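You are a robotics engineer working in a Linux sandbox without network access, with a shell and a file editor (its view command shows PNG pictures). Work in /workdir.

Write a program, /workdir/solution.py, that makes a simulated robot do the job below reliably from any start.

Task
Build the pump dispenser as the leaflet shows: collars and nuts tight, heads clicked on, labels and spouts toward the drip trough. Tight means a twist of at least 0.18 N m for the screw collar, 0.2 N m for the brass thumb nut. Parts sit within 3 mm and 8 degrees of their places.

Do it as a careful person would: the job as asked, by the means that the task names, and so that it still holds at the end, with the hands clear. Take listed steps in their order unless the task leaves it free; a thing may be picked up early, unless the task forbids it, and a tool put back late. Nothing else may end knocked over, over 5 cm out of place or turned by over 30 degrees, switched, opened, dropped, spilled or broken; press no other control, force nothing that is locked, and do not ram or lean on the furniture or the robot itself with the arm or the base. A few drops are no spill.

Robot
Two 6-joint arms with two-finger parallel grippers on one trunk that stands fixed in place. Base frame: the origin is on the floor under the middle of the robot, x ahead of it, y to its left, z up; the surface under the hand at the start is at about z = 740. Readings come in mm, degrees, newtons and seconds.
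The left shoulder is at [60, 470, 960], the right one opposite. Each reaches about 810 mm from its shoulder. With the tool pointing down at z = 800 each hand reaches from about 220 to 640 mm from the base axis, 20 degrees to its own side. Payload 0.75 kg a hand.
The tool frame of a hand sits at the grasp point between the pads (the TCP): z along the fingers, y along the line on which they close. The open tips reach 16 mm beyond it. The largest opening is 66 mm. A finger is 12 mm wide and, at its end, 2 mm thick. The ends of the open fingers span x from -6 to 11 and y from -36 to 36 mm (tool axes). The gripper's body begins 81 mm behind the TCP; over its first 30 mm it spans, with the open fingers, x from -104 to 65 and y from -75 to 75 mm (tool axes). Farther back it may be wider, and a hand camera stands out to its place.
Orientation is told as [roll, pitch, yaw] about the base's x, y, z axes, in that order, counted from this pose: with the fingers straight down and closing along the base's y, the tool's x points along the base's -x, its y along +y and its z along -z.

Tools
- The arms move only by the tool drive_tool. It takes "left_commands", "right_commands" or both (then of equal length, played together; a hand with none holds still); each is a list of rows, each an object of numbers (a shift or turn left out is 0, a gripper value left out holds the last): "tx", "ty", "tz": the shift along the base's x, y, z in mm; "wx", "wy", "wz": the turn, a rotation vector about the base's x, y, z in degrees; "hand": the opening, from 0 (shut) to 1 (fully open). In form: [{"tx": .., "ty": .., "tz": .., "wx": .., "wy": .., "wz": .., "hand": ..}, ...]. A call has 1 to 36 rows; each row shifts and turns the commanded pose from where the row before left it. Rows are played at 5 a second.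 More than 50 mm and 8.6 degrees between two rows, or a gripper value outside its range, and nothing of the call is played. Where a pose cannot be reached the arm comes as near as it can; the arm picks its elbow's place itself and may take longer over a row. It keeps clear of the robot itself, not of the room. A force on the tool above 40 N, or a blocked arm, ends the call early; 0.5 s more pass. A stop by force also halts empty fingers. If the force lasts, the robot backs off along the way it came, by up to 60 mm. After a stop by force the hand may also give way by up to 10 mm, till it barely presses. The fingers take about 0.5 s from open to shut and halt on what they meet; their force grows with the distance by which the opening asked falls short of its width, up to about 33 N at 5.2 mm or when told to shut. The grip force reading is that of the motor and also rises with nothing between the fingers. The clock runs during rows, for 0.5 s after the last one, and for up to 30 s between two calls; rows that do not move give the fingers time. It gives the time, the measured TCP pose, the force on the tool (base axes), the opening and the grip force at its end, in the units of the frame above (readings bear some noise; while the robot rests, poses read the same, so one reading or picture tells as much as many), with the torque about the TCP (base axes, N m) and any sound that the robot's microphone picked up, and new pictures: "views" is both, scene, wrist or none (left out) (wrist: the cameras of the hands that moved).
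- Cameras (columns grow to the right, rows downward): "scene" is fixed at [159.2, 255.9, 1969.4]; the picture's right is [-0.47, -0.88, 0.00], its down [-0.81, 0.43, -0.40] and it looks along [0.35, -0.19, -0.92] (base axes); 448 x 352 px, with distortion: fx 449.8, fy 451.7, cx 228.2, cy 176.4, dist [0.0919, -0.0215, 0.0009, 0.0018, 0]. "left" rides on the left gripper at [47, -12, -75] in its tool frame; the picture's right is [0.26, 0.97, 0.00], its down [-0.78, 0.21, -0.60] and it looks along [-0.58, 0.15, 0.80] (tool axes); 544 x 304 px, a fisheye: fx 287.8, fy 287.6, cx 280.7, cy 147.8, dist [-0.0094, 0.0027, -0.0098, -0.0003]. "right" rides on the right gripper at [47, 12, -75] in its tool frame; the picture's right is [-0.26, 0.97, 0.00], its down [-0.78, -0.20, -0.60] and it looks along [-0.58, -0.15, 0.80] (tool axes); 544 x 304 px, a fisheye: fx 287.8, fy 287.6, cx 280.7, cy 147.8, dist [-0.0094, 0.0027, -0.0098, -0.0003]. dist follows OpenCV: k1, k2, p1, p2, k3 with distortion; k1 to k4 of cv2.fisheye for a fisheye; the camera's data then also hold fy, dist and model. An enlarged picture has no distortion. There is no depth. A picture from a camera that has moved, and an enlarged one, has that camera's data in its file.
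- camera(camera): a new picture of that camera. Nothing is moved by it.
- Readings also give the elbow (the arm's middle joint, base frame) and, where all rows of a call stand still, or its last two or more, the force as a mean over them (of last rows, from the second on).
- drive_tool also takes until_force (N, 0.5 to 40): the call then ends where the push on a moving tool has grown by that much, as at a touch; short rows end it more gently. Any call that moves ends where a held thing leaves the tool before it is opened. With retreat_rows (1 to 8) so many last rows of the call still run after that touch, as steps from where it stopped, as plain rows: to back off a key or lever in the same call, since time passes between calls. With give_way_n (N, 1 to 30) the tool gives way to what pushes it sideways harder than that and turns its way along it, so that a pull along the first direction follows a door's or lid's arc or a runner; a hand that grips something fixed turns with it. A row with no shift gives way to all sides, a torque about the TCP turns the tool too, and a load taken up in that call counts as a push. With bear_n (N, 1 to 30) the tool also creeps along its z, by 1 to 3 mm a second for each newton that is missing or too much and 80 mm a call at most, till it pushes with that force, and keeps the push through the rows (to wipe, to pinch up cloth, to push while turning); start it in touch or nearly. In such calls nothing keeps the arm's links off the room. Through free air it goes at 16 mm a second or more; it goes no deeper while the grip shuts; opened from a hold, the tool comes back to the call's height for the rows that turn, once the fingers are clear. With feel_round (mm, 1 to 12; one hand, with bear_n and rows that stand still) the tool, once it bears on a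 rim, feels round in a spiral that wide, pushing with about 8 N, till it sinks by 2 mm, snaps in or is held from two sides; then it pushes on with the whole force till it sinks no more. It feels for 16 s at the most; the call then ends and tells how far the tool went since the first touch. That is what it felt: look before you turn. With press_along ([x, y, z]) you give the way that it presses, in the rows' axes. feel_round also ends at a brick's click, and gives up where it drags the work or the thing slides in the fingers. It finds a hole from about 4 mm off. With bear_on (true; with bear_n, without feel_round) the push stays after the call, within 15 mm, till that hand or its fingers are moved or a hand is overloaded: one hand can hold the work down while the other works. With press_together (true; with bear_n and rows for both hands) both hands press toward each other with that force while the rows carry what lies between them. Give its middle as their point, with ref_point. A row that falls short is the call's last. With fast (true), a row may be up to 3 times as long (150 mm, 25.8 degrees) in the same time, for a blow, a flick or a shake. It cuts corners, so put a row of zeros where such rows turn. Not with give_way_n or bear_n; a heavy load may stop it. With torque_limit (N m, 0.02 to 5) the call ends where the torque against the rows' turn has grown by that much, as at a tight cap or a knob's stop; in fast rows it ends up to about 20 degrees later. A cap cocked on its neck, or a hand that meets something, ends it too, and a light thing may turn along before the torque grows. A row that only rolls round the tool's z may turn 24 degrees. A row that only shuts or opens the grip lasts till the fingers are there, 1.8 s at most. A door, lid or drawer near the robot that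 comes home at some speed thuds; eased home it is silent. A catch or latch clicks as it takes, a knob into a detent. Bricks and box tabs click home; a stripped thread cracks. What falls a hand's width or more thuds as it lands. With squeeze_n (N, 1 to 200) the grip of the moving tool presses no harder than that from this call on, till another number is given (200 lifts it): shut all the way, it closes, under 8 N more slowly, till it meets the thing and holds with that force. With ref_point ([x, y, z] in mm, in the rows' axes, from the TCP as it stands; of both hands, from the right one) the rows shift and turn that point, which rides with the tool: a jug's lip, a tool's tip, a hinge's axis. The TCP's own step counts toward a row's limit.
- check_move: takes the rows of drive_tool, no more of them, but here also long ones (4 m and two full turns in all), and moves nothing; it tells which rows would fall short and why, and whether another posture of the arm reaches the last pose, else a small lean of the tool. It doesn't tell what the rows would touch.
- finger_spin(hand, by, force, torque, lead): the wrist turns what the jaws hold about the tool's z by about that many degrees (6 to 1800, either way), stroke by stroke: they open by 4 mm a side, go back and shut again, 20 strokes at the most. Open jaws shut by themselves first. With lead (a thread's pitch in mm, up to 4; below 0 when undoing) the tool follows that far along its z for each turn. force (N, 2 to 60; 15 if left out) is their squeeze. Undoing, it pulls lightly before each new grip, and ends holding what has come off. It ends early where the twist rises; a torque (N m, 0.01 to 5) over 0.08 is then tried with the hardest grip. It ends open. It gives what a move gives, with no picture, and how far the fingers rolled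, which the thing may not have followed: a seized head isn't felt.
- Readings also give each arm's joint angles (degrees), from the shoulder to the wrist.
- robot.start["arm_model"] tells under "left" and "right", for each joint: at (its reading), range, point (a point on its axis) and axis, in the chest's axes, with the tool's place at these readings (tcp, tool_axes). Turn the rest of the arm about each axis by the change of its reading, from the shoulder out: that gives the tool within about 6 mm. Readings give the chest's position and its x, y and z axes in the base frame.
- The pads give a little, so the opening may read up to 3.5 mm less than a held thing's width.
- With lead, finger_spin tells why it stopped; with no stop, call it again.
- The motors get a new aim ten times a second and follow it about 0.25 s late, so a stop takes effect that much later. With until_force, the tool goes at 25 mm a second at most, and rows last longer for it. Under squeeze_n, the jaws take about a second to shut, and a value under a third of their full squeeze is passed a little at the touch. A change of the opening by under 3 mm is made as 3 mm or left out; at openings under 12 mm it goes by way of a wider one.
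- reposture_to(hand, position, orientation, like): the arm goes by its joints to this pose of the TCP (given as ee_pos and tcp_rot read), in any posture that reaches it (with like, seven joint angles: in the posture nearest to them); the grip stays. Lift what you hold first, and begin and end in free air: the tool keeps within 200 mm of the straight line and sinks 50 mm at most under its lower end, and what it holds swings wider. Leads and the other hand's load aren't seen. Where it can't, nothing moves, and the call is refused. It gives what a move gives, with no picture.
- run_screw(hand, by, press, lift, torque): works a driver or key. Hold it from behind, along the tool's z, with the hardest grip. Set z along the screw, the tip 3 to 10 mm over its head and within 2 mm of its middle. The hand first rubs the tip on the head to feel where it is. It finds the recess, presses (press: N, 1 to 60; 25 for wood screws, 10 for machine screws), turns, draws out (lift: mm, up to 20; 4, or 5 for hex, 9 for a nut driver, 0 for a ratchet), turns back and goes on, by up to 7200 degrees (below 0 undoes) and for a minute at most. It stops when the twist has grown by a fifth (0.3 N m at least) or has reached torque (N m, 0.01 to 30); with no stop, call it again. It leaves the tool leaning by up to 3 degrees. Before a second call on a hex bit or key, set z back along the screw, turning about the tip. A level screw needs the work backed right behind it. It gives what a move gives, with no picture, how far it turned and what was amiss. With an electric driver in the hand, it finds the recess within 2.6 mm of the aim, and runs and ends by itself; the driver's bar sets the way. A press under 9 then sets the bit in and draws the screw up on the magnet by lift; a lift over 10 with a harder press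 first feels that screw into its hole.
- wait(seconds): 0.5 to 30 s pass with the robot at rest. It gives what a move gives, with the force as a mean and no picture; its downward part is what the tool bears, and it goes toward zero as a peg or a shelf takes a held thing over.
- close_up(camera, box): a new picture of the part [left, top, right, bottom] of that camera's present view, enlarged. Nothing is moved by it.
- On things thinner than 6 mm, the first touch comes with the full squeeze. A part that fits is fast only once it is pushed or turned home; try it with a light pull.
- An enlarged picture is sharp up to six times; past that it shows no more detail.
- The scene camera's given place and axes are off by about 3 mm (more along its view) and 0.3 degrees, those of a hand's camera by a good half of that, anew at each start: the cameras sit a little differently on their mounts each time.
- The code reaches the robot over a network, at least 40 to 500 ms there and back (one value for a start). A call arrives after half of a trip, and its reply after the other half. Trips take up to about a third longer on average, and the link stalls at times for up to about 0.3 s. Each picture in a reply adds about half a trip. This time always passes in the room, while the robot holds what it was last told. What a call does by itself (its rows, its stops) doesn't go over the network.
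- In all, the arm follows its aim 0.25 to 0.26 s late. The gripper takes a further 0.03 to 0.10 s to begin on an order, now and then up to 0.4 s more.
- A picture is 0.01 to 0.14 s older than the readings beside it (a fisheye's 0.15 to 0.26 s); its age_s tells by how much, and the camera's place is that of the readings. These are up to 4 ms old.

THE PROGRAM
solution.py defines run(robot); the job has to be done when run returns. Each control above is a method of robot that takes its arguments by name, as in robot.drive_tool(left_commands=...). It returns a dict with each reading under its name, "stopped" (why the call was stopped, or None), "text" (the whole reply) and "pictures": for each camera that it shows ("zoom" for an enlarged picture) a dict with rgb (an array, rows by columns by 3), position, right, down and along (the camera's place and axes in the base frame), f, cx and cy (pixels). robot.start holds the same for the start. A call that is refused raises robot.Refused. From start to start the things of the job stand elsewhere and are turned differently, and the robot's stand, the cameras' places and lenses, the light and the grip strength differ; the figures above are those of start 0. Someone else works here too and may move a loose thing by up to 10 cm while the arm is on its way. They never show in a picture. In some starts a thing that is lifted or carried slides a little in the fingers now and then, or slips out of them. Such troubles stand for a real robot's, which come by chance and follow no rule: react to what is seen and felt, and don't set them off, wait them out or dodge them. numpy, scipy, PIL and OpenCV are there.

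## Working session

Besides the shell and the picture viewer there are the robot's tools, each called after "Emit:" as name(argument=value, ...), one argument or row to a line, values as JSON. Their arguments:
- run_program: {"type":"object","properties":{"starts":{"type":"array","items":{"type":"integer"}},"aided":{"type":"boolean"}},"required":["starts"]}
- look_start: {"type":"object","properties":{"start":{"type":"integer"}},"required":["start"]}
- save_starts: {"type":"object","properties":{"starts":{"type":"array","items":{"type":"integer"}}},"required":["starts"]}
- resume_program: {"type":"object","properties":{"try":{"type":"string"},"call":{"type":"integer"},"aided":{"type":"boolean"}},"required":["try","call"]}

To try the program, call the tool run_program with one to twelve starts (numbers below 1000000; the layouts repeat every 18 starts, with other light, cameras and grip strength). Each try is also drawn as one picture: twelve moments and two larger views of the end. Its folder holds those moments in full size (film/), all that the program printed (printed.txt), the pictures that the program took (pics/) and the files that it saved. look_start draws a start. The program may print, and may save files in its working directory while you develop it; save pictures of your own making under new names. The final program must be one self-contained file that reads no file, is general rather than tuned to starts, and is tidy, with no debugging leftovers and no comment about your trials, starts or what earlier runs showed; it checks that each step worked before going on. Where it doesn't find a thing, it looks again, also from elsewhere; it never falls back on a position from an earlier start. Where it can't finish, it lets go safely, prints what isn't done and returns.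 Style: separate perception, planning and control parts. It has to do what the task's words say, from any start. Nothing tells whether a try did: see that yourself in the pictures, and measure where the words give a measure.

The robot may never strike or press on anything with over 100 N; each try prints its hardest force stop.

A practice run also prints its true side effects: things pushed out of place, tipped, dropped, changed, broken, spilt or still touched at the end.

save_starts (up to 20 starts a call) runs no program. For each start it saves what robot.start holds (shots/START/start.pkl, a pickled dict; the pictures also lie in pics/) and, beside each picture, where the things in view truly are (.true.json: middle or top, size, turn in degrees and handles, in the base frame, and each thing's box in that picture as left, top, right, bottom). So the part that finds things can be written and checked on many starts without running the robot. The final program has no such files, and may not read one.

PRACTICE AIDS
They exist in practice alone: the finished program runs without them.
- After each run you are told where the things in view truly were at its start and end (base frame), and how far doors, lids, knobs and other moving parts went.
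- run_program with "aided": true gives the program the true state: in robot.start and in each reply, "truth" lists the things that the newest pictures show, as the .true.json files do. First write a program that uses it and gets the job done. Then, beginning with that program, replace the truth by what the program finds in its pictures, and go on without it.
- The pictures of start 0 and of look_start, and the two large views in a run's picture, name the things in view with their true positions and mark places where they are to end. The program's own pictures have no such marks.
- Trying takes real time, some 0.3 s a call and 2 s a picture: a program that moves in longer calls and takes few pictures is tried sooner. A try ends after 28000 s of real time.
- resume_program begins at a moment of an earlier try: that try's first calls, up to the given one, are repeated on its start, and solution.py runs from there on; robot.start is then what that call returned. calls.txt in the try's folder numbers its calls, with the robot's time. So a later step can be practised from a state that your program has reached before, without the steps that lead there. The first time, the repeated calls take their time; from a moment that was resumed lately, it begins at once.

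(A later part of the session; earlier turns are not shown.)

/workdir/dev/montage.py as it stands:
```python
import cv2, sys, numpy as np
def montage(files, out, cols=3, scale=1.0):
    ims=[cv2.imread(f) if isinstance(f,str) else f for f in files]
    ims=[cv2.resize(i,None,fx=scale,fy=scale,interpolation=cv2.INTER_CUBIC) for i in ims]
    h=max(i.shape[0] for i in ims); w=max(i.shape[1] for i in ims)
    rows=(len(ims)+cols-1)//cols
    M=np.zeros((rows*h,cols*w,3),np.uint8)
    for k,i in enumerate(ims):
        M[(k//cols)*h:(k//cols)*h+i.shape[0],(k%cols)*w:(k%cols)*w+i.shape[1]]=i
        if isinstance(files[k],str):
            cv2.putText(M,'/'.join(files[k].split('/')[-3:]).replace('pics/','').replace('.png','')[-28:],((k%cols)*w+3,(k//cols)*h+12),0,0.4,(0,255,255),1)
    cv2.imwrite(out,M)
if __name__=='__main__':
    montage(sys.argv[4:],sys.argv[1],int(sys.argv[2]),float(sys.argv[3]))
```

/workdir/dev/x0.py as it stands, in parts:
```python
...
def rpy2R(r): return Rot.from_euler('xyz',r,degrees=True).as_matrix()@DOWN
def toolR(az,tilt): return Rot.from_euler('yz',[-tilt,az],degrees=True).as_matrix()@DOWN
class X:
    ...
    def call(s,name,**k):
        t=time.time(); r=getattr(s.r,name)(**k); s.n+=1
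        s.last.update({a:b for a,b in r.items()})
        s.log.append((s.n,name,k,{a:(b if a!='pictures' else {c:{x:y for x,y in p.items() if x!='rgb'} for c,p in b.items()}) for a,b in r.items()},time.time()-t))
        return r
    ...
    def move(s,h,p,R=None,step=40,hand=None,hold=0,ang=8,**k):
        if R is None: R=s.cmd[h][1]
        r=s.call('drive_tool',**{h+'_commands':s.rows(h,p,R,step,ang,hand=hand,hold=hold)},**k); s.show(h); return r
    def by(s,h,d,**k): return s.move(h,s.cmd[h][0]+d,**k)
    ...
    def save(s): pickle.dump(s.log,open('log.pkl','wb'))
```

```bash
cd /workdir; d=$(ls -d runs/* | tail -1); ls $d $d/pics | grep -v json | tr '\n' ' '; cat $d/printed.txt; python3 dev/montage.py view/a.png 3 1.1 $(ls $d/pics/*.png | grep -v 000_)
```

```text
runs/004_start0: calls.txt film film.png log.pkl pics printed.txt solution.py  runs/004_start0/pics: 000_left.png 000_right.png 000_scene.png 004_left.png 006_left.png 045_left.png 046_left.png 046_scene.png 047_zoom.png 048_left.png 049_left.png 050_left.png 051_left.png 051_scene.png 052_left.png 052_scene.png /workdir/runs/004_start0
1 t 1.2 left cmd [ 319.7  722.9 1022.1] err [-0.4 -0.2  0. ] [-0.1 -0.   0. ] F [0.1, -1.1, -1.3] [0.07, -0.03, 0.06] w 66.0 0.1 
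time: 1.2
left_ee_pos: [319.3, 722.7, 1022.1]
left_tcp_rot: [-1.2, 1.2, 0.2]
left_ft_force: [0.1, -1.1, -1.3]
left_mean force: [-1.18, -1.67, -0.89]
left_torque: [0.07, -0.03, 0.06]
left_width: 66.0
left_gripper_force: 0.1
left_joint angles: [-44.2, 2.0, 0.0, 94.8, 0.0, 84.8, -44.0]
left_elbow: [110.1, 518.9, 1258.1]
right_ee_pos: [325.7, -136.1, 1041.7]
right_tcp_rot: [-0.8, 0.9, 0.4]
right_ft_force: [0.9, 2.5, 1.8]
right_mean force: [1.1, 1.39, 0.8]
right_torque: [-0.11, 0.02, -0.01]
right_width: 66.0
right_gripper_force: 0.0
right_joint angles: [51.4, 14.1, 0.0, 75.0, 0.2, 92.1, 51.0]
right_elbow: [142.0, -367.7, 1237.0]
left joints allow a turn about the tool's z of: [130.0, -220.0]
chest position: [0.0, -0.0, 959.8]
chest axes: [[1.0, 0.0, 0.0], [0.0, 1.0, 0.0], [0.0, 0.0, 1.0]]
2 t 2.4 left cmd [ 319.7  722.9 1022.1] err [-0.4 -0.2  0. ] [-0.1 -0.   0. ] F [-0.2, -1.3, -0.8] [0.05, -0.05, 0.07] w 66.0 0.0 
3 t 4.7 right cmd [ 300. -480. 1050.] err [ 2.  -3.1  4.7] [ 1.   0.2 -0.2] F [4.6, 0.6, 2.7] [-0.02, -0.1, -0.11] w 66.0 0.1 
4 t 7.7 left cmd [ 400.  300. 1000.] err [-3.7  5.6 -3. ] [0.8 0.  0.2] F [-4.2, 2.1, -0.5] [0.08, 0.1, -0.02] w 66.0 0.1 
5 t 9.5 left cmd [480. 130. 920.] err [ 0.3  4.7 -0.8] [ 1.  -0.   0.2] F [-8.2, 7.6, -0.6] [-0.02, -0.08, -0.01] w 66.0 0.0 
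6 t 10.3 left cmd [481. 130. 920.] err [ 0.   4.5 -1.2] [ 1.1 -0.1  0.3] F [-6.9, 5.7, -0.7] [-0.06, -0.02, -0.06] w 66.0 0.1 
7 t 11.1 left cmd [482. 130. 920.] err [-1.   4.5 -1.4] [ 1.1 -0.1  0.3] F [-6.6, 6.6, -0.3] [-0.07, 0.03, -0.01] w 66.0 0.1 
8 t 11.8 left cmd [483. 130. 920.] err [-2.2  4.3 -1.9] [ 1.1 -0.1  0.3] F [-5.2, 4.6, 0.2] [0.05, 0.09, 0.01] w 66.0 0.1 
9 t 12.6 left cmd [484. 130. 920.] err [-3.2  4.3 -1.9] [ 1.1 -0.1  0.3] F [-7.4, 4.7, 0.0] [-0.05, 0.03, 0.03] w 66.0 0.0 
10 t 13.3 left cmd [485. 130. 920.] err [-3.5  3.9 -2.2] [ 1.1 -0.1  0.3] F [-8.0, 6.7, -0.4] [-0.07, -0.06, 0.0] w 66.0 0.0 
11 t 14.1 left cmd [486. 130. 920.] err [-3.5  2.9 -2.9] [ 1.1 -0.1  0.3] F [-9.3, 5.7, -1.1] [-0.09, -0.08, 0.07] w 66.0 0.0 
12 t 14.9 left cmd [485. 130. 920.] err [-2.6  3.  -2.8] [ 1.1 -0.1  0.3] F [-6.5, 5.6, -1.2] [-0.06, -0.02, 0.05] w 66.0 0.1 
13 t 15.7 left cmd [484. 130. 920.] err [-1.1  2.6 -3.1] [ 0.9 -0.3  0.3] F [3.4, -3.7, 2.0] [0.05, 0.09, 0.0] w 66.0 0.1 
14 t 16.4 left cmd [483. 130. 920.] err [-1.1  3.6 -5.3] [ 1.1 -0.1  0.3] F [5.2, -3.2, 0.5] [0.02, 0.09, -0.01] w 66.0 0.0 
15 t 17.2 left cmd [482. 130. 920.] err [-0.1  3.7 -5.4] [ 1.1 -0.   0.3] F [5.2, -2.6, 1.3] [0.02, 0.07, -0.05] w 66.0 0.0 
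16 t 17.9 left cmd [481. 130. 920.] err [-0.2  3.8 -6.8] [1.3 0.1 0.1] F [5.9, -3.5, 0.5] [0.07, 0.14, -0.09] w 66.0 0.1 
17 t 18.7 left cmd [480. 130. 920.] err [-0.6  3.9 -8.7] [1.4 0.3 0.1] F [8.9, -4.7, -1.1] [0.09, 0.07, -0.07] w 66.0 0.0 
18 t 19.5 left cmd [479. 130. 920.] err [-0.2  4.3 -9.8] [1.5 0.3 0.1] F [8.2, -5.9, -0.8] [0.04, 0.12, -0.08] w 66.0 0.2 
19 t 20.2 left cmd [478. 130. 920.] err [ -0.2   4.5 -11.2] [1.6 0.5 0.1] F [8.8, -6.8, 0.0] [0.02, 0.12, -0.09] w 66.0 0.1 
20 t 21.0 left cmd [478. 131. 920.] err [ -1.3   4.3 -12.3] [1.6 0.6 0.1] F [9.9, -6.7, -0.7] [0.03, 0.11, -0.02] w 66.0 0.1 
21 t 21.8 left cmd [478. 132. 920.] err [ -2.5   4.3 -13.1] [1.6 0.6 0.1] F [9.4, -7.5, -0.8] [0.02, 0.12, -0.02] w 66.0 0.1 
22 t 22.6 left cmd [478. 133. 920.] err [ -3.    3.6 -13.5] [1.6 0.6 0.1] F [9.0, -7.9, -1.4] [0.01, 0.09, 0.0] w 66.0 0.1 
23 t 23.3 left cmd [478. 134. 920.] err [ -3.    2.9 -13.9] [1.6 0.6 0.1] F [9.3, -7.3, -0.6] [0.07, 0.1, -0.01] w 66.0 0.1 
24 t 24.1 left cmd [478. 135. 920.] err [ -4.    2.4 -13.5] [1.6 0.6 0.1] F [8.1, -7.6, -1.2] [0.04, 0.08, 0.01] w 66.0 0.0 
25 t 24.9 left cmd [478. 135. 919.] err [ -3.8   2.3 -12.8] [1.6 0.5 0.1] F [8.5, -7.5, -0.5] [0.07, 0.1, 0.04] w 66.0 0.2 
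26 t 25.6 left cmd [478. 135. 918.] err [ -3.7   2.3 -12.2] [1.5 0.4 0.1] F [8.1, -6.8, 1.2] [0.12, 0.1, 0.11] w 66.0 0.0 
27 t 26.4 left cmd [478. 135. 917.] err [ -3.5   2.2 -11.2] [1.5 0.4 0.1] F [7.5, -7.3, 0.3] [0.1, 0.08, 0.07] w 66.0 0.1 
28 t 27.2 left cmd [478. 135. 916.] err [ -3.5   2.2 -10.2] [1.5 0.4 0.1] F [6.9, -6.4, -1.1] [0.02, 0.06, 0.05] w 66.0 0.0 
29 t 27.9 left cmd [478. 135. 915.] err [-3.2  1.9 -9.2] [1.4 0.3 0.1] F [7.0, -6.7, 0.3] [0.09, 0.1, 0.08] w 66.0 0.1 
30 t 28.7 left cmd [478. 135. 914.] err [ -3.8   2.3 -10.1] [1.5 0.3 0.1] F [6.8, -6.4, -0.2] [0.08, 0.08, 0.09] w 66.0 0.0 
31 t 29.5 left cmd [478. 135. 915.] err [ -3.7   2.2 -11.1] [1.5 0.3 0.1] F [2.6, -3.3, -1.0] [-0.08, -0.04, 0.04] w 66.0 0.1 
32 t 30.2 left cmd [478. 135. 916.] err [ -4.1   2.5 -12.2] [1.5 0.4 0.1] F [2.6, -2.2, -2.0] [-0.07, -0.08, 0.04] w 66.0 0.0 
33 t 31.0 left cmd [478. 135. 917.] err [ -4.7   3.  -13.4] [1.7 0.7 0.1] F [-0.6, 0.1, -2.8] [-0.06, -0.05, -0.01] w 66.0 0.0 
34 t 31.8 left cmd [478. 135. 918.] err [ -4.8   3.1 -14.4] [1.7 0.7 0.1] F [3.5, -3.4, -2.7] [-0.07, -0.08, -0.01] w 66.0 0.0 
35 t 32.5 left cmd [478. 135. 919.] err [ -5.6   3.9 -15.5] [1.9 0.9 0.1] F [-0.7, 0.8, -2.7] [-0.07, -0.07, 0.04] w 66.0 0.2 
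36 t 33.3 left cmd [478. 135. 920.] err [ -5.3   3.8 -15.8] [1.9 0.9 0.1] F [-0.4, -0.4, -3.6] [-0.05, -0.06, 0.02] w 66.0 0.1 
37 t 34.1 left cmd [478. 135. 921.] err [ -5.4   3.9 -16.6] [1.9 0.9 0.1] F [-0.3, 0.1, -3.8] [-0.06, -0.08, 0.04] w 66.0 0.1 
38 t 34.8 left cmd [478. 135. 922.] err [ -5.5   4.1 -17.3] [2.  1.  0.1] F [-1.1, -0.5, -3.5] [-0.09, -0.07, 0.02] w 66.0 0.0 
40 t 36.1 left cmd [540.  80. 930.] err [-4.8  5.9 -6.6] [1.4 0.5 0.2] F [-7.7, 6.4, -0.7] [0.08, 0.06, -0.07] w 66.0 0.0 
42 t 37.8 left cmd [540.  80. 930.] err [-2.8  4.2 -5.6] [1.  0.1 0.2] F [-5.2, 3.7, -0.6] [0.03, 0.02, -0.01] w 32.9 0.2 
43 t 39.4 left cmd [540.  80. 930.] err [-3.1  3.8 -5.7] [0.8 0.2 0.3] F [-4.0, 3.1, -0.1] [-0.04, -0.04, -0.01] w 0.0 25.8 
44 t 40.4 left cmd [470. 100. 900.] err [ -1.2   4.8 -16. ] [ 1.4  0.4 -0.1] F [7.6, -6.4, -1.8] [-0.09, -0.06, -0.05] w 0.0 25.6 
45 t 41.9 left cmd [470. 100. 820.] err [-3.5  9.6 -3.6] [1.8 0.2 0. ] F [-7.3, 7.1, 1.9] [-0.01, 0.0, -0.07] w 65.5 0.0 
46 t 44.0 left cmd [470. 100. 820.] err [ -5.8   5.4 -12.2] [1.  0.6 0.3] F [5.0, -5.1, -2.4] [0.08, 0.05, 0.07] w 65.5 0.0 
{'stopped': None, 'text': 'left hand would fall short: row 1 (row 1: joint 2 at its end (1 is at the shoulder); short by 133.0 mm and 0.0 degrees; no clear posture reaches the last pose from here)', 'left hand would fall short': 'row 1 (row 1: joint 2 at its end (1 is at the shoulder); short by 133.0 mm and 0.0 degrees; no clear posture reaches the last pose from here)', 'truth': [{'name': 'dispenser stand', 'centre': [573.0, 53.0, 812.0], 'size': [256.0, 114.0, 144.0], 'yaw': -85.0, 'tilt': 0, 'foot_top_z': [740.0, 884.0]}, {'name': 'drip trough', 'centre': [405.0, 40.0, 749.0], 'size': [190.0, 33.0, 18.0], 'yaw': -104.0, 'tilt': 0, 'foot_top_z': [740.0, 758.0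]}, {'name': 'shampoo flask', 'centre': [511.0, 243.0, 793.0], 'size': [44.0, 44.0, 106.0], 'yaw': -111.0, 'tilt': 0, 'foot_top_z': [740.0, 846.0]}, {'name': 'dip tube', 'centre': [670.0, 391.0, 821.0], 'size': [24.0, 24.0, 134.0], 'yaw': -85.0, 'tilt': 0, 'foot_top_z': [754.0, 888.0]}, {'name': 'conditioner flask', 'centre': [437.0, 247.0, 793.0], 'size': [44.0, 44.0, 106.0], 'yaw': -67.0, 'tilt': 0, 'foot_top_z': [740.0, 846.0]}, {'name': 'dip tube', 'centre': [674.0, 331.0, 821.0], 'size': [24.0, 24.0, 134.0], 'yaw': -85.0, 'tilt': 0, 'foot_top_z': [754.0, 888.0]}, {'name': 'body wash flask', 'centre': [589.0, 296.0, 793.0], 'size': [44.0, 44.0, 106.0], 'yaw': -93.0, 'tilt': 0, 'foot_top_z': [740.0, 846.0]}, {'name': 'dip tube', 'centre': [679.0, 271.0, 821.0], 'size': [24.0, 24.0, 134.0], 'yaw': -85.0, 'tilt': 0, 'foot_top_z': [754.0, 888.0]}, {'name': 'locking bar', 'centre': [641.0, -311.0, 762.0], 'size': [250.0, 32.0, 8.0], 'yaw': -94.0, 'tilt': 0, 'foot_top_z': [758.0, 766.0]}, {'name': 'screw collar', 'centre': [396.0, -146.0, 748.0], 'size': [32.0, 32.0, 17.0], 'yaw': -64.0, 'tilt': 0, 'foot_top_z': [740.0, 757.0]}, {'name': 'pump head', 'centre': [541.0, -118.0, 751.0], 'size': [23.0, 60.0, 23.0], 'yaw': -113.0, 'tilt': 0, 'foot_top_z': [740.0, 763.0]}, {'name': 'screw collar', 'centre': [433.0, -206.0, 748.0], 'size': [32.0, 32.0, 17.0], 'yaw': -99.0, 'tilt': 0, 'foot_top_z': [740.0, 757.0]}, {'name': 'pump head', 'centre': [510.0, -194.0, 751.0], 'size': [23.0, 60.0, 23.0], 'yaw': -115.0, 'tilt': 0, 'foot_top_z': [740.0, 763.0]}, {'name': 'screw collar', 'centre': [327.0, -158.0, 748.0], 'size': [32.0, 32.0, 17.0], 'yaw': -59.0, 'tilt': 0, 'foot_top_z': [740.0, 757.0]}, {'name': 'pump head', 'centre': [423.0, -276.0, 751.0], 'size': [23.0, 60.0, 23.0], 'yaw':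 -108.0, 'tilt': 0, 'foot_top_z': [740.0, 763.0]}, {'name': 'brass thumb nut', 'centre': [358.0, -360.0, 747.0], 'size': [26.0, 26.0, 15.0], 'yaw': -124.0, 'tilt': 0, 'foot_top_z': [740.0, 755.0]}], 'pictures': {}}
real 39.81419038772583 [0.9, 0.9, 1.8, 2.8, 1.9, 0.6, 0.6, 0.6, 0.6, 0.6, 0.7, 0.6, 0.5, 0.5, 0.6, 0.6, 0.6, 0.7, 0.6, 0.6, 0.6, 0.6, 0.6, 0.6, 0.7, 0.6, 0.6, 0.5, 0.6, 0.6, 0.6, 0.7, 0.6, 0.6, 0.6, 0.6, 0.5, 0.6, 0.7, 1.6, 0.7, 1.6, 1.8, 1.3, 1.7, 2.1, 0.2]
```

View /workdir/view/a.png

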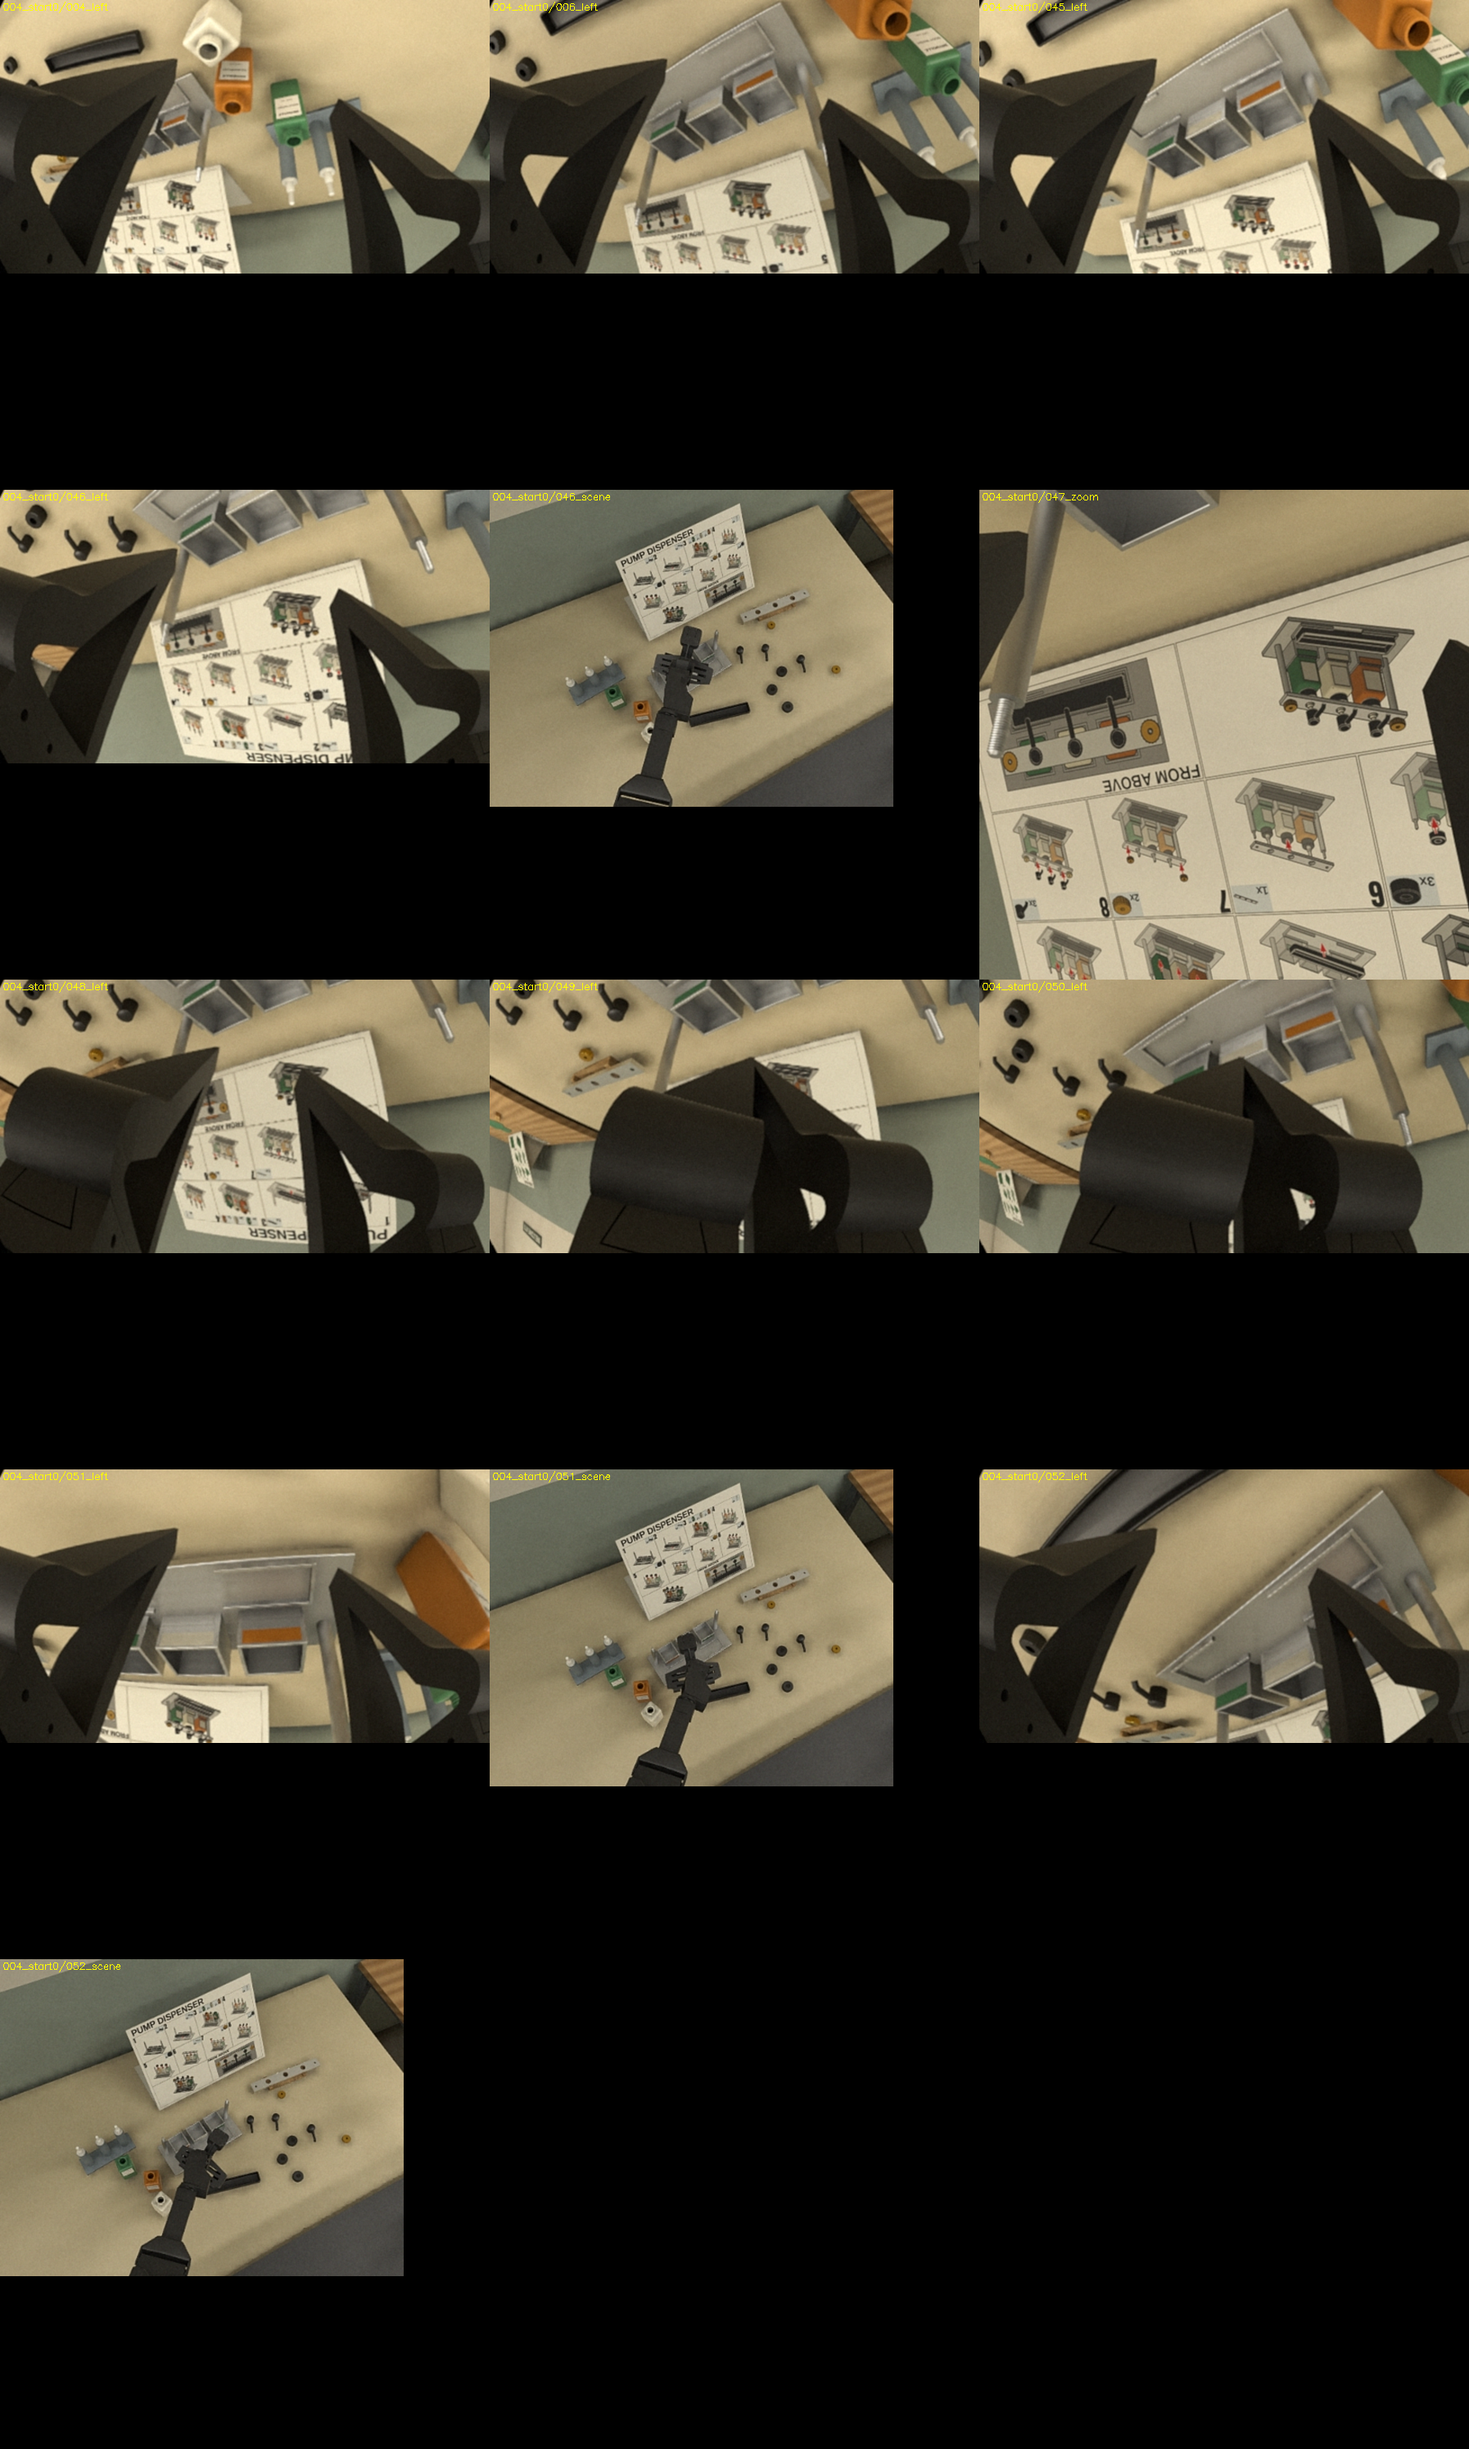

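```bash
cd /workdir; cp -r runs/004_start0/pics keep/r004; python3 - <<'E'
import pickle
L=pickle.load(open('runs/004_start0/log.pkl','rb'))
for n,name,k,r,t in L:
    if 'left_joint angles' in r: print(n,r['left_joint angles'],r['left_ee_pos'])
print(L[38][3]['text'], L[40][3]['text'], L[40][3]['pictures'],L[39][3]['pictures']['left'])
for s in (0,3,7):
    st=pickle.load(open(f'shots/{s}/start.pkl','rb'))
    print({k:v for k,v in st['pictures']['left'].items() if k in('f','cx','cy','dist')})
E
```

```text
1 [-44.2, 2.0, 0.0, 94.8, 0.0, 84.8, -44.0] [319.3, 722.7, 1022.1]
2 [-44.2, 2.0, 0.0, 94.8, 0.0, 84.8, -44.0] [319.3, 722.7, 1022.1]
3 [-44.2, 2.0, 0.0, 94.8, 0.0, 84.8, -44.0] [319.4, 722.7, 1022.1]
4 [26.1, -2.1, 0.0, 105.2, -0.1, 67.4, -3.7] [396.3, 305.6, 997.0]
5 [38.8, 32.6, 0.0, 69.8, -0.7, 68.2, -0.9] [480.3, 134.7, 919.2]
6 [38.8, 32.8, 0.0, 69.6, -0.7, 68.3, -0.9] [481.0, 134.5, 918.8]
7 [38.8, 32.8, 0.0, 69.6, -0.7, 68.3, -0.9] [481.0, 134.5, 918.6]
8 [38.8, 32.9, 0.0, 69.6, -0.7, 68.2, -0.9] [480.8, 134.3, 918.1]
9 [38.8, 32.9, 0.0, 69.6, -0.7, 68.2, -0.9] [480.8, 134.3, 918.1]
10 [38.8, 33.0, 0.0, 69.4, -0.7, 68.2, -0.9] [481.5, 133.9, 917.8]
11 [38.8, 33.4, 0.0, 68.9, -0.7, 68.4, -0.9] [482.5, 132.9, 917.1]
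12 [38.8, 33.4, 0.0, 68.8, -0.7, 68.5, -0.9] [482.4, 133.0, 917.2]
13 [38.8, 33.4, 0.0, 68.9, -0.7, 68.2, -0.9] [482.9, 132.6, 916.9]
14 [38.8, 33.4, 0.0, 69.4, -0.7, 68.0, -0.9] [481.9, 133.6, 914.7]
15 [38.8, 33.4, 0.0, 69.4, -0.7, 67.9, -0.9] [481.9, 133.7, 914.6]
16 [38.9, 33.3, 0.0, 69.7, -0.8, 67.9, -0.8] [480.8, 133.8, 913.2]
17 [39.0, 33.3, 0.0, 70.0, -0.8, 67.8, -0.8] [479.4, 133.9, 911.3]
18 [39.0, 33.3, 0.0, 70.2, -0.8, 67.7, -0.8] [478.8, 134.3, 910.2]
19 [39.0, 33.3, 0.0, 70.5, -0.8, 67.6, -0.7] [477.8, 134.5, 908.8]
20 [39.0, 33.2, 0.0, 70.9, -0.8, 67.5, -0.7] [476.7, 135.3, 907.7]
21 [39.0, 33.0, 0.0, 71.5, -0.8, 67.2, -0.7] [475.5, 136.3, 906.9]
22 [39.0, 32.9, 0.0, 71.7, -0.8, 67.0, -0.7] [475.0, 136.6, 906.5]
23 [39.0, 32.8, 0.0, 72.0, -0.8, 66.8, -0.7] [475.0, 136.9, 906.1]
24 [39.0, 32.5, 0.0, 72.3, -0.8, 66.7, -0.7] [474.0, 137.4, 906.5]
25 [39.0, 32.5, 0.0, 72.4, -0.8, 66.5, -0.7] [474.2, 137.3, 906.2]
26 [39.0, 32.5, 0.0, 72.5, -0.8, 66.3, -0.7] [474.3, 137.3, 905.8]
27 [39.0, 32.5, 0.0, 72.5, -0.8, 66.2, -0.7] [474.5, 137.2, 905.8]
28 [39.0, 32.5, 0.0, 72.5, -0.8, 66.2, -0.7] [474.5, 137.2, 905.8]
29 [39.0, 32.5, 0.0, 72.5, -0.8, 66.1, -0.7] [474.8, 136.9, 905.8]
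30 [39.0, 32.5, 0.0, 72.9, -0.8, 65.9, -0.7] [474.2, 137.3, 903.9]
31 [39.0, 32.5, 0.0, 72.9, -0.8, 65.8, -0.7] [474.3, 137.2, 903.9]
32 [39.0, 32.5, 0.0, 72.9, -0.8, 66.0, -0.7] [473.9, 137.5, 903.8]
33 [39.0, 32.5, 0.0, 72.9, -0.8, 66.2, -0.7] [473.3, 138.0, 903.6]
34 [39.0, 32.5, 0.0, 72.9, -0.8, 66.2, -0.7] [473.2, 138.1, 903.6]
35 [39.0, 32.5, 0.0, 72.9, -0.8, 66.5, -0.7] [472.4, 138.9, 903.5]
36 [39.0, 32.5, 0.0, 72.7, -0.8, 66.7, -0.7] [472.7, 138.8, 904.2]
37 [39.0, 32.5, 0.0, 72.7, -0.8, 66.8, -0.7] [472.6, 138.9, 904.4]
38 [39.0, 32.5, 0.0, 72.6, -0.8, 66.9, -0.7] [472.5, 139.1, 904.7]
40 [39.1, 35.7, 0.0, 67.8, -0.5, 47.8, -0.8] [535.2, 85.9, 923.4]
42 [39.1, 35.8, 0.0, 67.6, -0.4, 47.3, -0.8] [537.2, 84.2, 924.4]
43 [39.1, 35.8, 0.0, 67.6, -0.2, 47.3, -0.8] [536.9, 83.8, 924.3]
44 [42.3, 31.2, 0.0, 81.0, -1.9, 49.2, 3.0] [468.8, 104.8, 884.0]
45 [44.0, 42.6, 0.0, 72.4, -8.0, 58.3, 37.6] [466.5, 109.6, 816.4]
46 [41.0, 42.7, 0.0, 74.1, 3.5, 54.9, -20.5] [464.2, 105.4, 807.8]
taken 2.49 times; it has an f, cx and cy of its own {'zoom': {'position': array([467.6, 125.8, 966.1]), 'right': array([ 0.4479,  0.887 , -0.1121]), 'down': array([ 0.4245, -0.1007,  0.8998]), 'along': array([ 0.7868, -0.4506, -0.4217]), 'f': 715.6, 'cx': 273.9, 'cy': 265.2, 'age_s': 0.239}} {'position': array([466.9, 126.4, 965.7]), 'right': array([ 0.4475,  0.8873, -0.1112]), 'down': array([ 0.4262, -0.1023,  0.8988]), 'along': array([ 0.7861, -0.4497, -0.4239]), 'f': 287.8, 'cx': 280.7, 'cy': 147.8, 'fy': 287.6, 'dist': array([-0.0094,  0.0027, -0.0098, -0.0003]), 'model': 'fisheye', 'age_s': 0.243}
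{'f': 287.8, 'cx': 280.7, 'cy': 147.8, 'dist': array([-0.0094,  0.0027, -0.0098, -0.0003])}
{'f': 287.8, 'cx': 280.7, 'cy': 147.8, 'dist': array([-0.0094,  0.0027, -0.0098, -0.0003])}
{'f': 287.8, 'cx': 280.7, 'cy': 147.8, 'dist': array([-0.0094,  0.0027, -0.0098, -0.0003])}
```

```bash
cd /workdir; cat > dev/kin0.py <<'E'
def Rz(a): c,s=np.cos(a),np.sin(a); return np.array([[c,-s,0],[s,c,0],[0,0,1.]])
def Ry(a): c,s=np.cos(a),np.sin(a); return np.array([[c,0,s],[0,1,0],[-s,0,c]])
L1,L2,L3,BEND=305.85,300.,200.,np.radians(11.226)
def fk(h,q):
    sg=-1 if h=='left' else 1
    a,b,c,d,e,f=np.radians(q); a*=sg; d*=sg; f*=sg
    R0=Rz(a); el=np.array([60,-sg*470,960.])+R0@Ry(b+BEND)@[0,0,L1]
    R1=R0@Ry(b+c); w=el+R1@[0,0,L2]; R=R1@Rz(d)@Ry(e)@Rz(f)
    return w+R[:,2]*L3,R
def ik(h,p,R):
    sg=-1 if h=='left' else 1
    w=p-R[:,2]*L3-[60,-sg*470,960.]; a=np.arctan2(w[1],w[0]); r=np.hypot(w[0],w[1]); D=np.linalg.norm(w)
    g=np.arccos(np.clip((D*D-L1*L1-L2*L2)/(2*L1*L2),-1,1))
    b=np.arctan2(r,w[2])-np.arctan2(L2*np.sin(g),L1+L2*np.cos(g))-BEND; c=g+BEND
    M=(Rz(a)@Ry(b+c)).T@R
    e=np.arccos(np.clip(M[2,2],-1,1)); d=np.arctan2(M[1,2],M[0,2]); f=np.arctan2(M[2,1],-M[2,0])
    return np.degrees([sg*a,b,c,sg*d,e,sg*f])
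def q6(v): return np.array(v,float)[[0,1,3,4,5,6]]
E
cat dev/x0.py dev/kin0.py > dev/xl.py; cat > dev/jerr.py <<'E'
import sys; sys.path.insert(0,'dev')
from xl import *
np.set_printoptions(suppress=True,linewidth=200)
L=pickle.load(open(sys.argv[1]+'/log.pkl','rb')); h=sys.argv[2]
st=pickle.load(open('shots/%s/start.pkl'%sys.argv[1].split('start')[-1],'rb'))
p=np.array(st[h+'_ee_pos']); R=rpy2R(st[h+'_tcp_rot'])
for n,name,k,r,t in L:
    if name!='drive_tool' or h+'_commands' not in k: continue
    for row in k.get(h+'_commands',[]):
        p=p+[row.get(a,0) for a in('tx','ty','tz')]; R=Rot.from_rotvec([row.get(a,0) for a in('wx','wy','wz')],degrees=True).as_matrix()@R
    q=q6(r[h+'_joint angles']); qr=ik(h,np.array(r[h+'_ee_pos']),rpy2R(r[h+'_tcp_rot']))
    print(n,'cmd',ik(h,p,R).round(2)[[0,1,2,4]],'err',(q-ik(h,p,R)).round(2),(fk(h,q)[0]-r[h+'_ee_pos']).round(1))
E
python3 dev/jerr.py runs/004_start0 left
```

```text
1 cmd [-44.22   2.06  94.76  84.8 ] err [ 0.02 -0.06  0.04  0.04 -0.    0.  ] [ 0.4 -0.1  0.2]
2 cmd [-44.22   2.06  94.76  84.8 ] err [ 0.02 -0.06  0.04  0.04 -0.    0.  ] [ 0.4 -0.1  0.2]
4 cmd [ 26.22  -1.35 103.74  67.64] err [-0.12 -0.75  1.46 -0.81 -0.24  0.29] [-0.6  0.3 -0.3]
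5 cmd [38.92 32.75 69.4  67.85] err [-0.12 -0.15  0.4  -0.9   0.35  0.24] [-0.   0.3 -0.3]
6 cmd [38.85 32.92 69.11 67.97] err [-0.05 -0.12  0.49 -0.92  0.33  0.31] [-0.4  0.2 -0.7]
7 cmd [38.78 33.09 68.82 68.1 ] err [ 0.02 -0.29  0.78 -0.93  0.2   0.39] [-0.4  0.2 -0.5]
8 cmd [38.71 33.26 68.53 68.22] err [ 0.09 -0.36  1.07 -0.94 -0.02  0.46] [ 0.   0.3 -0.8]
9 cmd [38.64 33.43 68.23 68.35] err [ 0.16 -0.53  1.37 -0.95 -0.15  0.53] [ 0.   0.3 -0.8]
10 cmd [38.57 33.6  67.93 68.47] err [ 0.23 -0.6   1.47 -0.97 -0.27  0.61] [-0.   0.1 -0.4]
11 cmd [38.5  33.77 67.64 68.6 ] err [ 0.3  -0.37  1.26 -0.98 -0.2   0.68] [-0.   0.3 -0.7]
12 cmd [38.57 33.6  67.93 68.47] err [ 0.23 -0.2   0.87 -0.97  0.03  0.61] [ 0.2  0.2 -0.3]
13 cmd [38.64 33.43 68.23 68.35] err [ 0.16 -0.03  0.67 -0.95 -0.15  0.53] [ 0.1  0.2 -0.4]
14 cmd [38.71 33.26 68.53 68.22] err [ 0.09  0.14  0.87 -0.94 -0.22  0.46] [-0.1  0.2 -0.9]
15 cmd [38.78 33.09 68.82 68.1 ] err [ 0.02  0.31  0.58 -0.93 -0.2   0.39] [ 0.1 -0.1 -0.7]
16 cmd [38.85 32.92 69.11 67.97] err [ 0.05  0.38  0.59 -1.02 -0.07  0.41] [-0.2  0.1 -0.1]
17 cmd [38.92 32.75 69.4  67.85] err [ 0.08  0.55  0.6  -1.   -0.05  0.34] [-0.2 -0.1  0.2]
18 cmd [38.99 32.58 69.69 67.73] err [ 0.01  0.72  0.51 -0.99 -0.03  0.26] [-0.  -0.1  0.2]
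19 cmd [39.06 32.42 69.98 67.61] err [-0.06  0.88  0.52 -0.98 -0.01  0.29] [ 0.2  0.4 -0. ]
20 cmd [38.98 32.28 70.21 67.51] err [ 0.02  0.92  0.69 -0.99 -0.01  0.38] [ 0.1  0.5 -0.2]
21 cmd [38.89 32.15 70.44 67.42] err [ 0.11  0.85  1.06 -1.01 -0.22  0.48] [ 0.1  0.5 -0.7]
22 cmd [38.8  32.01 70.67 67.32] err [ 0.2   0.89  1.03 -1.03 -0.32  0.57] [ 0.4  0.3 -0.4]
23 cmd [38.71 31.88 70.89 67.23] err [ 0.29  0.92  1.11 -1.04 -0.43  0.66] [-0.1  0.4 -0.7]
24 cmd [38.62 31.75 71.12 67.13] err [ 0.38  0.75  1.18 -1.06 -0.43  0.76] [0.3 0.4 0.1]
25 cmd [38.62 31.8  71.23 66.97] err [ 0.38  0.7   1.17 -1.06 -0.47  0.76] [ 0.3  0.4 -0.1]
26 cmd [38.62 31.85 71.34 66.81] err [ 0.38  0.65  1.16 -1.06 -0.51  0.76] [ 0.3  0.2 -0.1]
27 cmd [38.62 31.9  71.46 66.65] err [ 0.38  0.6   1.04 -1.06 -0.45  0.76] [ 0.4  0.1 -0.1]
28 cmd [38.62 31.95 71.57 66.49] err [ 0.38  0.55  0.93 -1.06 -0.29  0.76] [ 0.4  0.1 -0.1]
29 cmd [38.62 32.   71.68 66.33] err [ 0.38  0.5   0.82 -1.06 -0.23  0.76] [0.4 0.2 0. ]
30 cmd [38.62 32.05 71.78 66.17] err [ 0.38  0.45  1.12 -1.06 -0.27  0.76] [-0.   0.6 -0.2]
31 cmd [38.62 32.   71.68 66.33] err [ 0.38  0.5   1.22 -1.06 -0.53  0.76] [ 0.2  0.5 -0.2]
32 cmd [38.62 31.95 71.57 66.49] err [ 0.38  0.55  1.33 -1.06 -0.49  0.76] [ 0.   0.6 -0.2]
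33 cmd [38.62 31.9  71.46 66.65] err [ 0.38  0.6   1.44 -1.06 -0.45  0.76] [ 0.1  0.5 -0.1]
34 cmd [38.62 31.85 71.34 66.81] err [ 0.38  0.65  1.56 -1.06 -0.61  0.76] [ 0.2  0.4 -0.1]
35 cmd [38.62 31.8  71.23 66.97] err [ 0.38  0.7   1.67 -1.06 -0.47  0.76] [ 0.2  0.3 -0.1]
36 cmd [38.62 31.75 71.12 67.13] err [ 0.38  0.75  1.58 -1.06 -0.43  0.76] [0.1 0.2 0.2]
37 cmd [38.62 31.7  71.01 67.3 ] err [ 0.38  0.8   1.69 -1.06 -0.5   0.76] [-0.1  0.3 -0.1]
38 cmd [38.62 31.65 70.89 67.46] err [ 0.38  0.85  1.71 -1.06 -0.56  0.76] [0.1 0.1 0.1]
40 cmd [38.92 36.22 66.02 47.76] err [ 0.18 -0.52  1.78 -1.23  0.04  0.63] [-0.1 -0.3  0. ]
42 cmd [38.92 36.22 66.02 47.76] err [ 0.18 -0.42  1.58 -1.13 -0.46  0.63] [-0.5 -0.3  0.2]
43 cmd [38.92 36.22 66.02 47.76] err [ 0.18 -0.42  1.58 -0.93 -0.46  0.63] [-0.5 -0.3  0.3]
44 cmd [42.36 30.05 79.81 50.16] err [-0.06  1.15  1.19 -0.85 -0.96  0.11] [-0.2  0.2 -1.1]
45 cmd [44.08 43.17 70.63 58.06] err [-0.08 -0.57  1.77 -1.41  0.24  0.43] [0.4 0.4 0.2]
46 cmd [40.88 42.42 72.07 56.12] err [ 0.12  0.28  2.03 -0.43 -1.22  0.54] [-0.2  0.2 -0.6]
```

```bash
cd /workdir
cat dev/xl.py - > solution.py <<'E'
def run(robot):
    x=X(robot); t0=time.time()
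    def tr(): print([(t['centre'],t['yaw'],t['tilt']) for t in x.last['truth'] if 'stand' in t['name']])
    try:
        x.move('right',[300,-480,1050],toolR(0,0))
        x.move('left',[400,300,1000],toolR(-30,10),hand=0)
        x.move('left',[585,62,900],toolR(-20,30))
        x.move('left',[603,55,815],toolR(-20,30),views='wrist')
        x.by('left',[0,0,-30],until_force=8,views='both',step=5); tr()
        x.call('close_up',camera='scene',box=[170,150,275,245])
        for i in range(3):
            x.by('left',[-20,0,0],until_force=25,views='both',step=5); tr()
        x.call('close_up',camera='scene',box=[170,150,275,245])
    finally:
        x.save()
E
```

```text
(no output)
```

Emit:
run_program(
  starts=[0],
  aided=true,
)

```text
start 0: the program ran to its end; ended at 15 s after 10 calls; force stops 0; side effects: ds rack is still touched; picture: runs/005_start0/film.png
truly, at the start (base frame, mm): dispenser stand middle [573.0, 53.0, 812.0], turned -85.0 degrees; drip trough middle [405.0, 40.0, 749.0], turned -104.0 degrees; shampoo flask middle [511.0, 243.0, 793.0], turned -111.0 degrees; dip tube middle [670.0, 391.0, 821.0], turned -85.0 degrees; conditioner flask middle [437.0, 247.0, 793.0], turned -67.0 degrees; dip tube middle [674.0, 331.0, 821.0], turned -85.0 degrees; body wash flask middle [589.0, 296.0, 793.0], turned -93.0 degrees; dip tube middle [679.0, 271.0, 821.0], turned -85.0 degrees; locking bar middle [641.0, -311.0, 762.0], turned -94.0 degrees; screw collar middle [396.0, -146.0, 748.0], turned -64.0 degrees; pump head middle [541.0, -118.0, 751.0], turned -113.0 degrees; screw collar middle [433.0, -206.0, 748.0], turned -99.0 degrees; pump head middle [510.0, -194.0, 751.0], turned -115.0 degrees; screw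 collar middle [327.0, -158.0, 748.0], turned -59.0 degrees; pump head middle [423.0, -276.0, 751.0], turned -108.0 degrees; brass thumb nut middle [358.0, -360.0, 747.0], turned -124.0 degrees
truly, at the end (base frame, mm): dispenser stand middle [566.0, 54.0, 812.0], turned -84.0 degrees; drip trough middle [405.0, 40.0, 749.0], turned -104.0 degrees; shampoo flask middle [511.0, 243.0, 793.0], turned -111.0 degrees; dip tube middle [670.0, 391.0, 821.0], turned -85.0 degrees; conditioner flask middle [437.0, 247.0, 793.0], turned -67.0 degrees; dip tube middle [674.0, 331.0, 821.0], turned -85.0 degrees; body wash flask middle [589.0, 296.0, 793.0], turned -93.0 degrees; dip tube middle [679.0, 271.0, 821.0], turned -85.0 degrees; locking bar middle [641.0, -311.0, 762.0], turned -94.0 degrees; screw collar middle [396.0, -146.0, 748.0], turned -64.0 degrees; pump head middle [541.0, -118.0, 751.0], turned -113.0 degrees; screw collar middle [433.0, -206.0, 748.0], turned -99.0 degrees; pump head middle [510.0, -194.0, 751.0], turned -115.0 degrees; screw collar middle [327.0, -158.0, 748.0], turned -59.0 degrees; pump head middle [423.0, -276.0, 751.0], turned -108.0 degrees; brass thumb nut middle [358.0, -360.0, 747.0], turned -124.0 degrees
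1 t 2.4 right cmd [ 300. -480. 1050.] err [ 1.8 -1.4  6.7] [0.9 0.2 0.1] F [4.7, 0.9, 3.6] [0.0, 0.06, -0.08] w 66.0 0.0 
2 t 5.1 left cmd [ 400.  300. 1000.] err [-4.3  5.6 -0.8] [0.9 0.3 0.1] F [-5.0, 2.6, -2.0] [-0.01, 0.08, -0.06] w 0.0 26.0 
3 t 7.3 left cmd [585.  62. 900.] err [-4.2  3.  -8.2] [1.6 0.7 0.2] F [-9.9, 9.2, -0.2] [0.01, -0.01, -0.1] w 0.0 25.7 
4 t 8.5 left cmd [603.  55. 815.] err [-4.2  0.9 -7.1] [1.7 0.8 0. ] F [-12.3, 9.8, 2.0] [0.05, 0.1, -0.04] w 0.0 25.5 
5 t 10.7 left cmd [603.  55. 785.] err [-3.8  1.7 -4.6] [ 1.4  0.5 -0.1] F [3.3, -2.3, -0.4] [0.14, 0.0, 0.04] w 0.0 25.7 stopped in row 6 (left hand): the force on the tool changed by as much as was asked; the commanded pose now lies on the row's line, as far along as the tool got
[([573.0, 53.0, 812.0], -85.0, 0)]
7 t 12.2 left cmd [583.  55. 785.] err [ 8.1 10.7 -3.1] [ 1.2 -0.1  0.8] F [16.0, -9.3, -2.6] [0.07, 0.08, 0.0] w 0.0 25.8 
[([573.0, 53.0, 812.0], -85.0, 0)]
8 t 13.7 left cmd [563.  55. 785.] err [19.1 17.6  3.9] [ 0.7 -1.1  1.6] F [18.0, -9.4, -1.0] [0.09, 0.04, 0.06] w 0.0 25.4 
[([573.0, 53.0, 812.0], -85.0, 0)]
9 t 15.1 left cmd [543.  55. 785.] err [25.9 22.5  9.3] [ 0.6 -1.6  2.2] F [20.4, -8.6, -0.7] [0.14, 0.01, 0.07] w 0.0 26.0 
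[([566.0, 54.0, 812.0], -84.0, 0)]
```

```bash
cd /workdir; d=$(ls -d runs/* | tail -1); python3 dev/montage.py view/a.png 3 0.9 $(ls $d/pics/*.png | grep -v 000_ | grep -v scene | sed -n '1,4p;6,7p')
```

```text
(no output)
```

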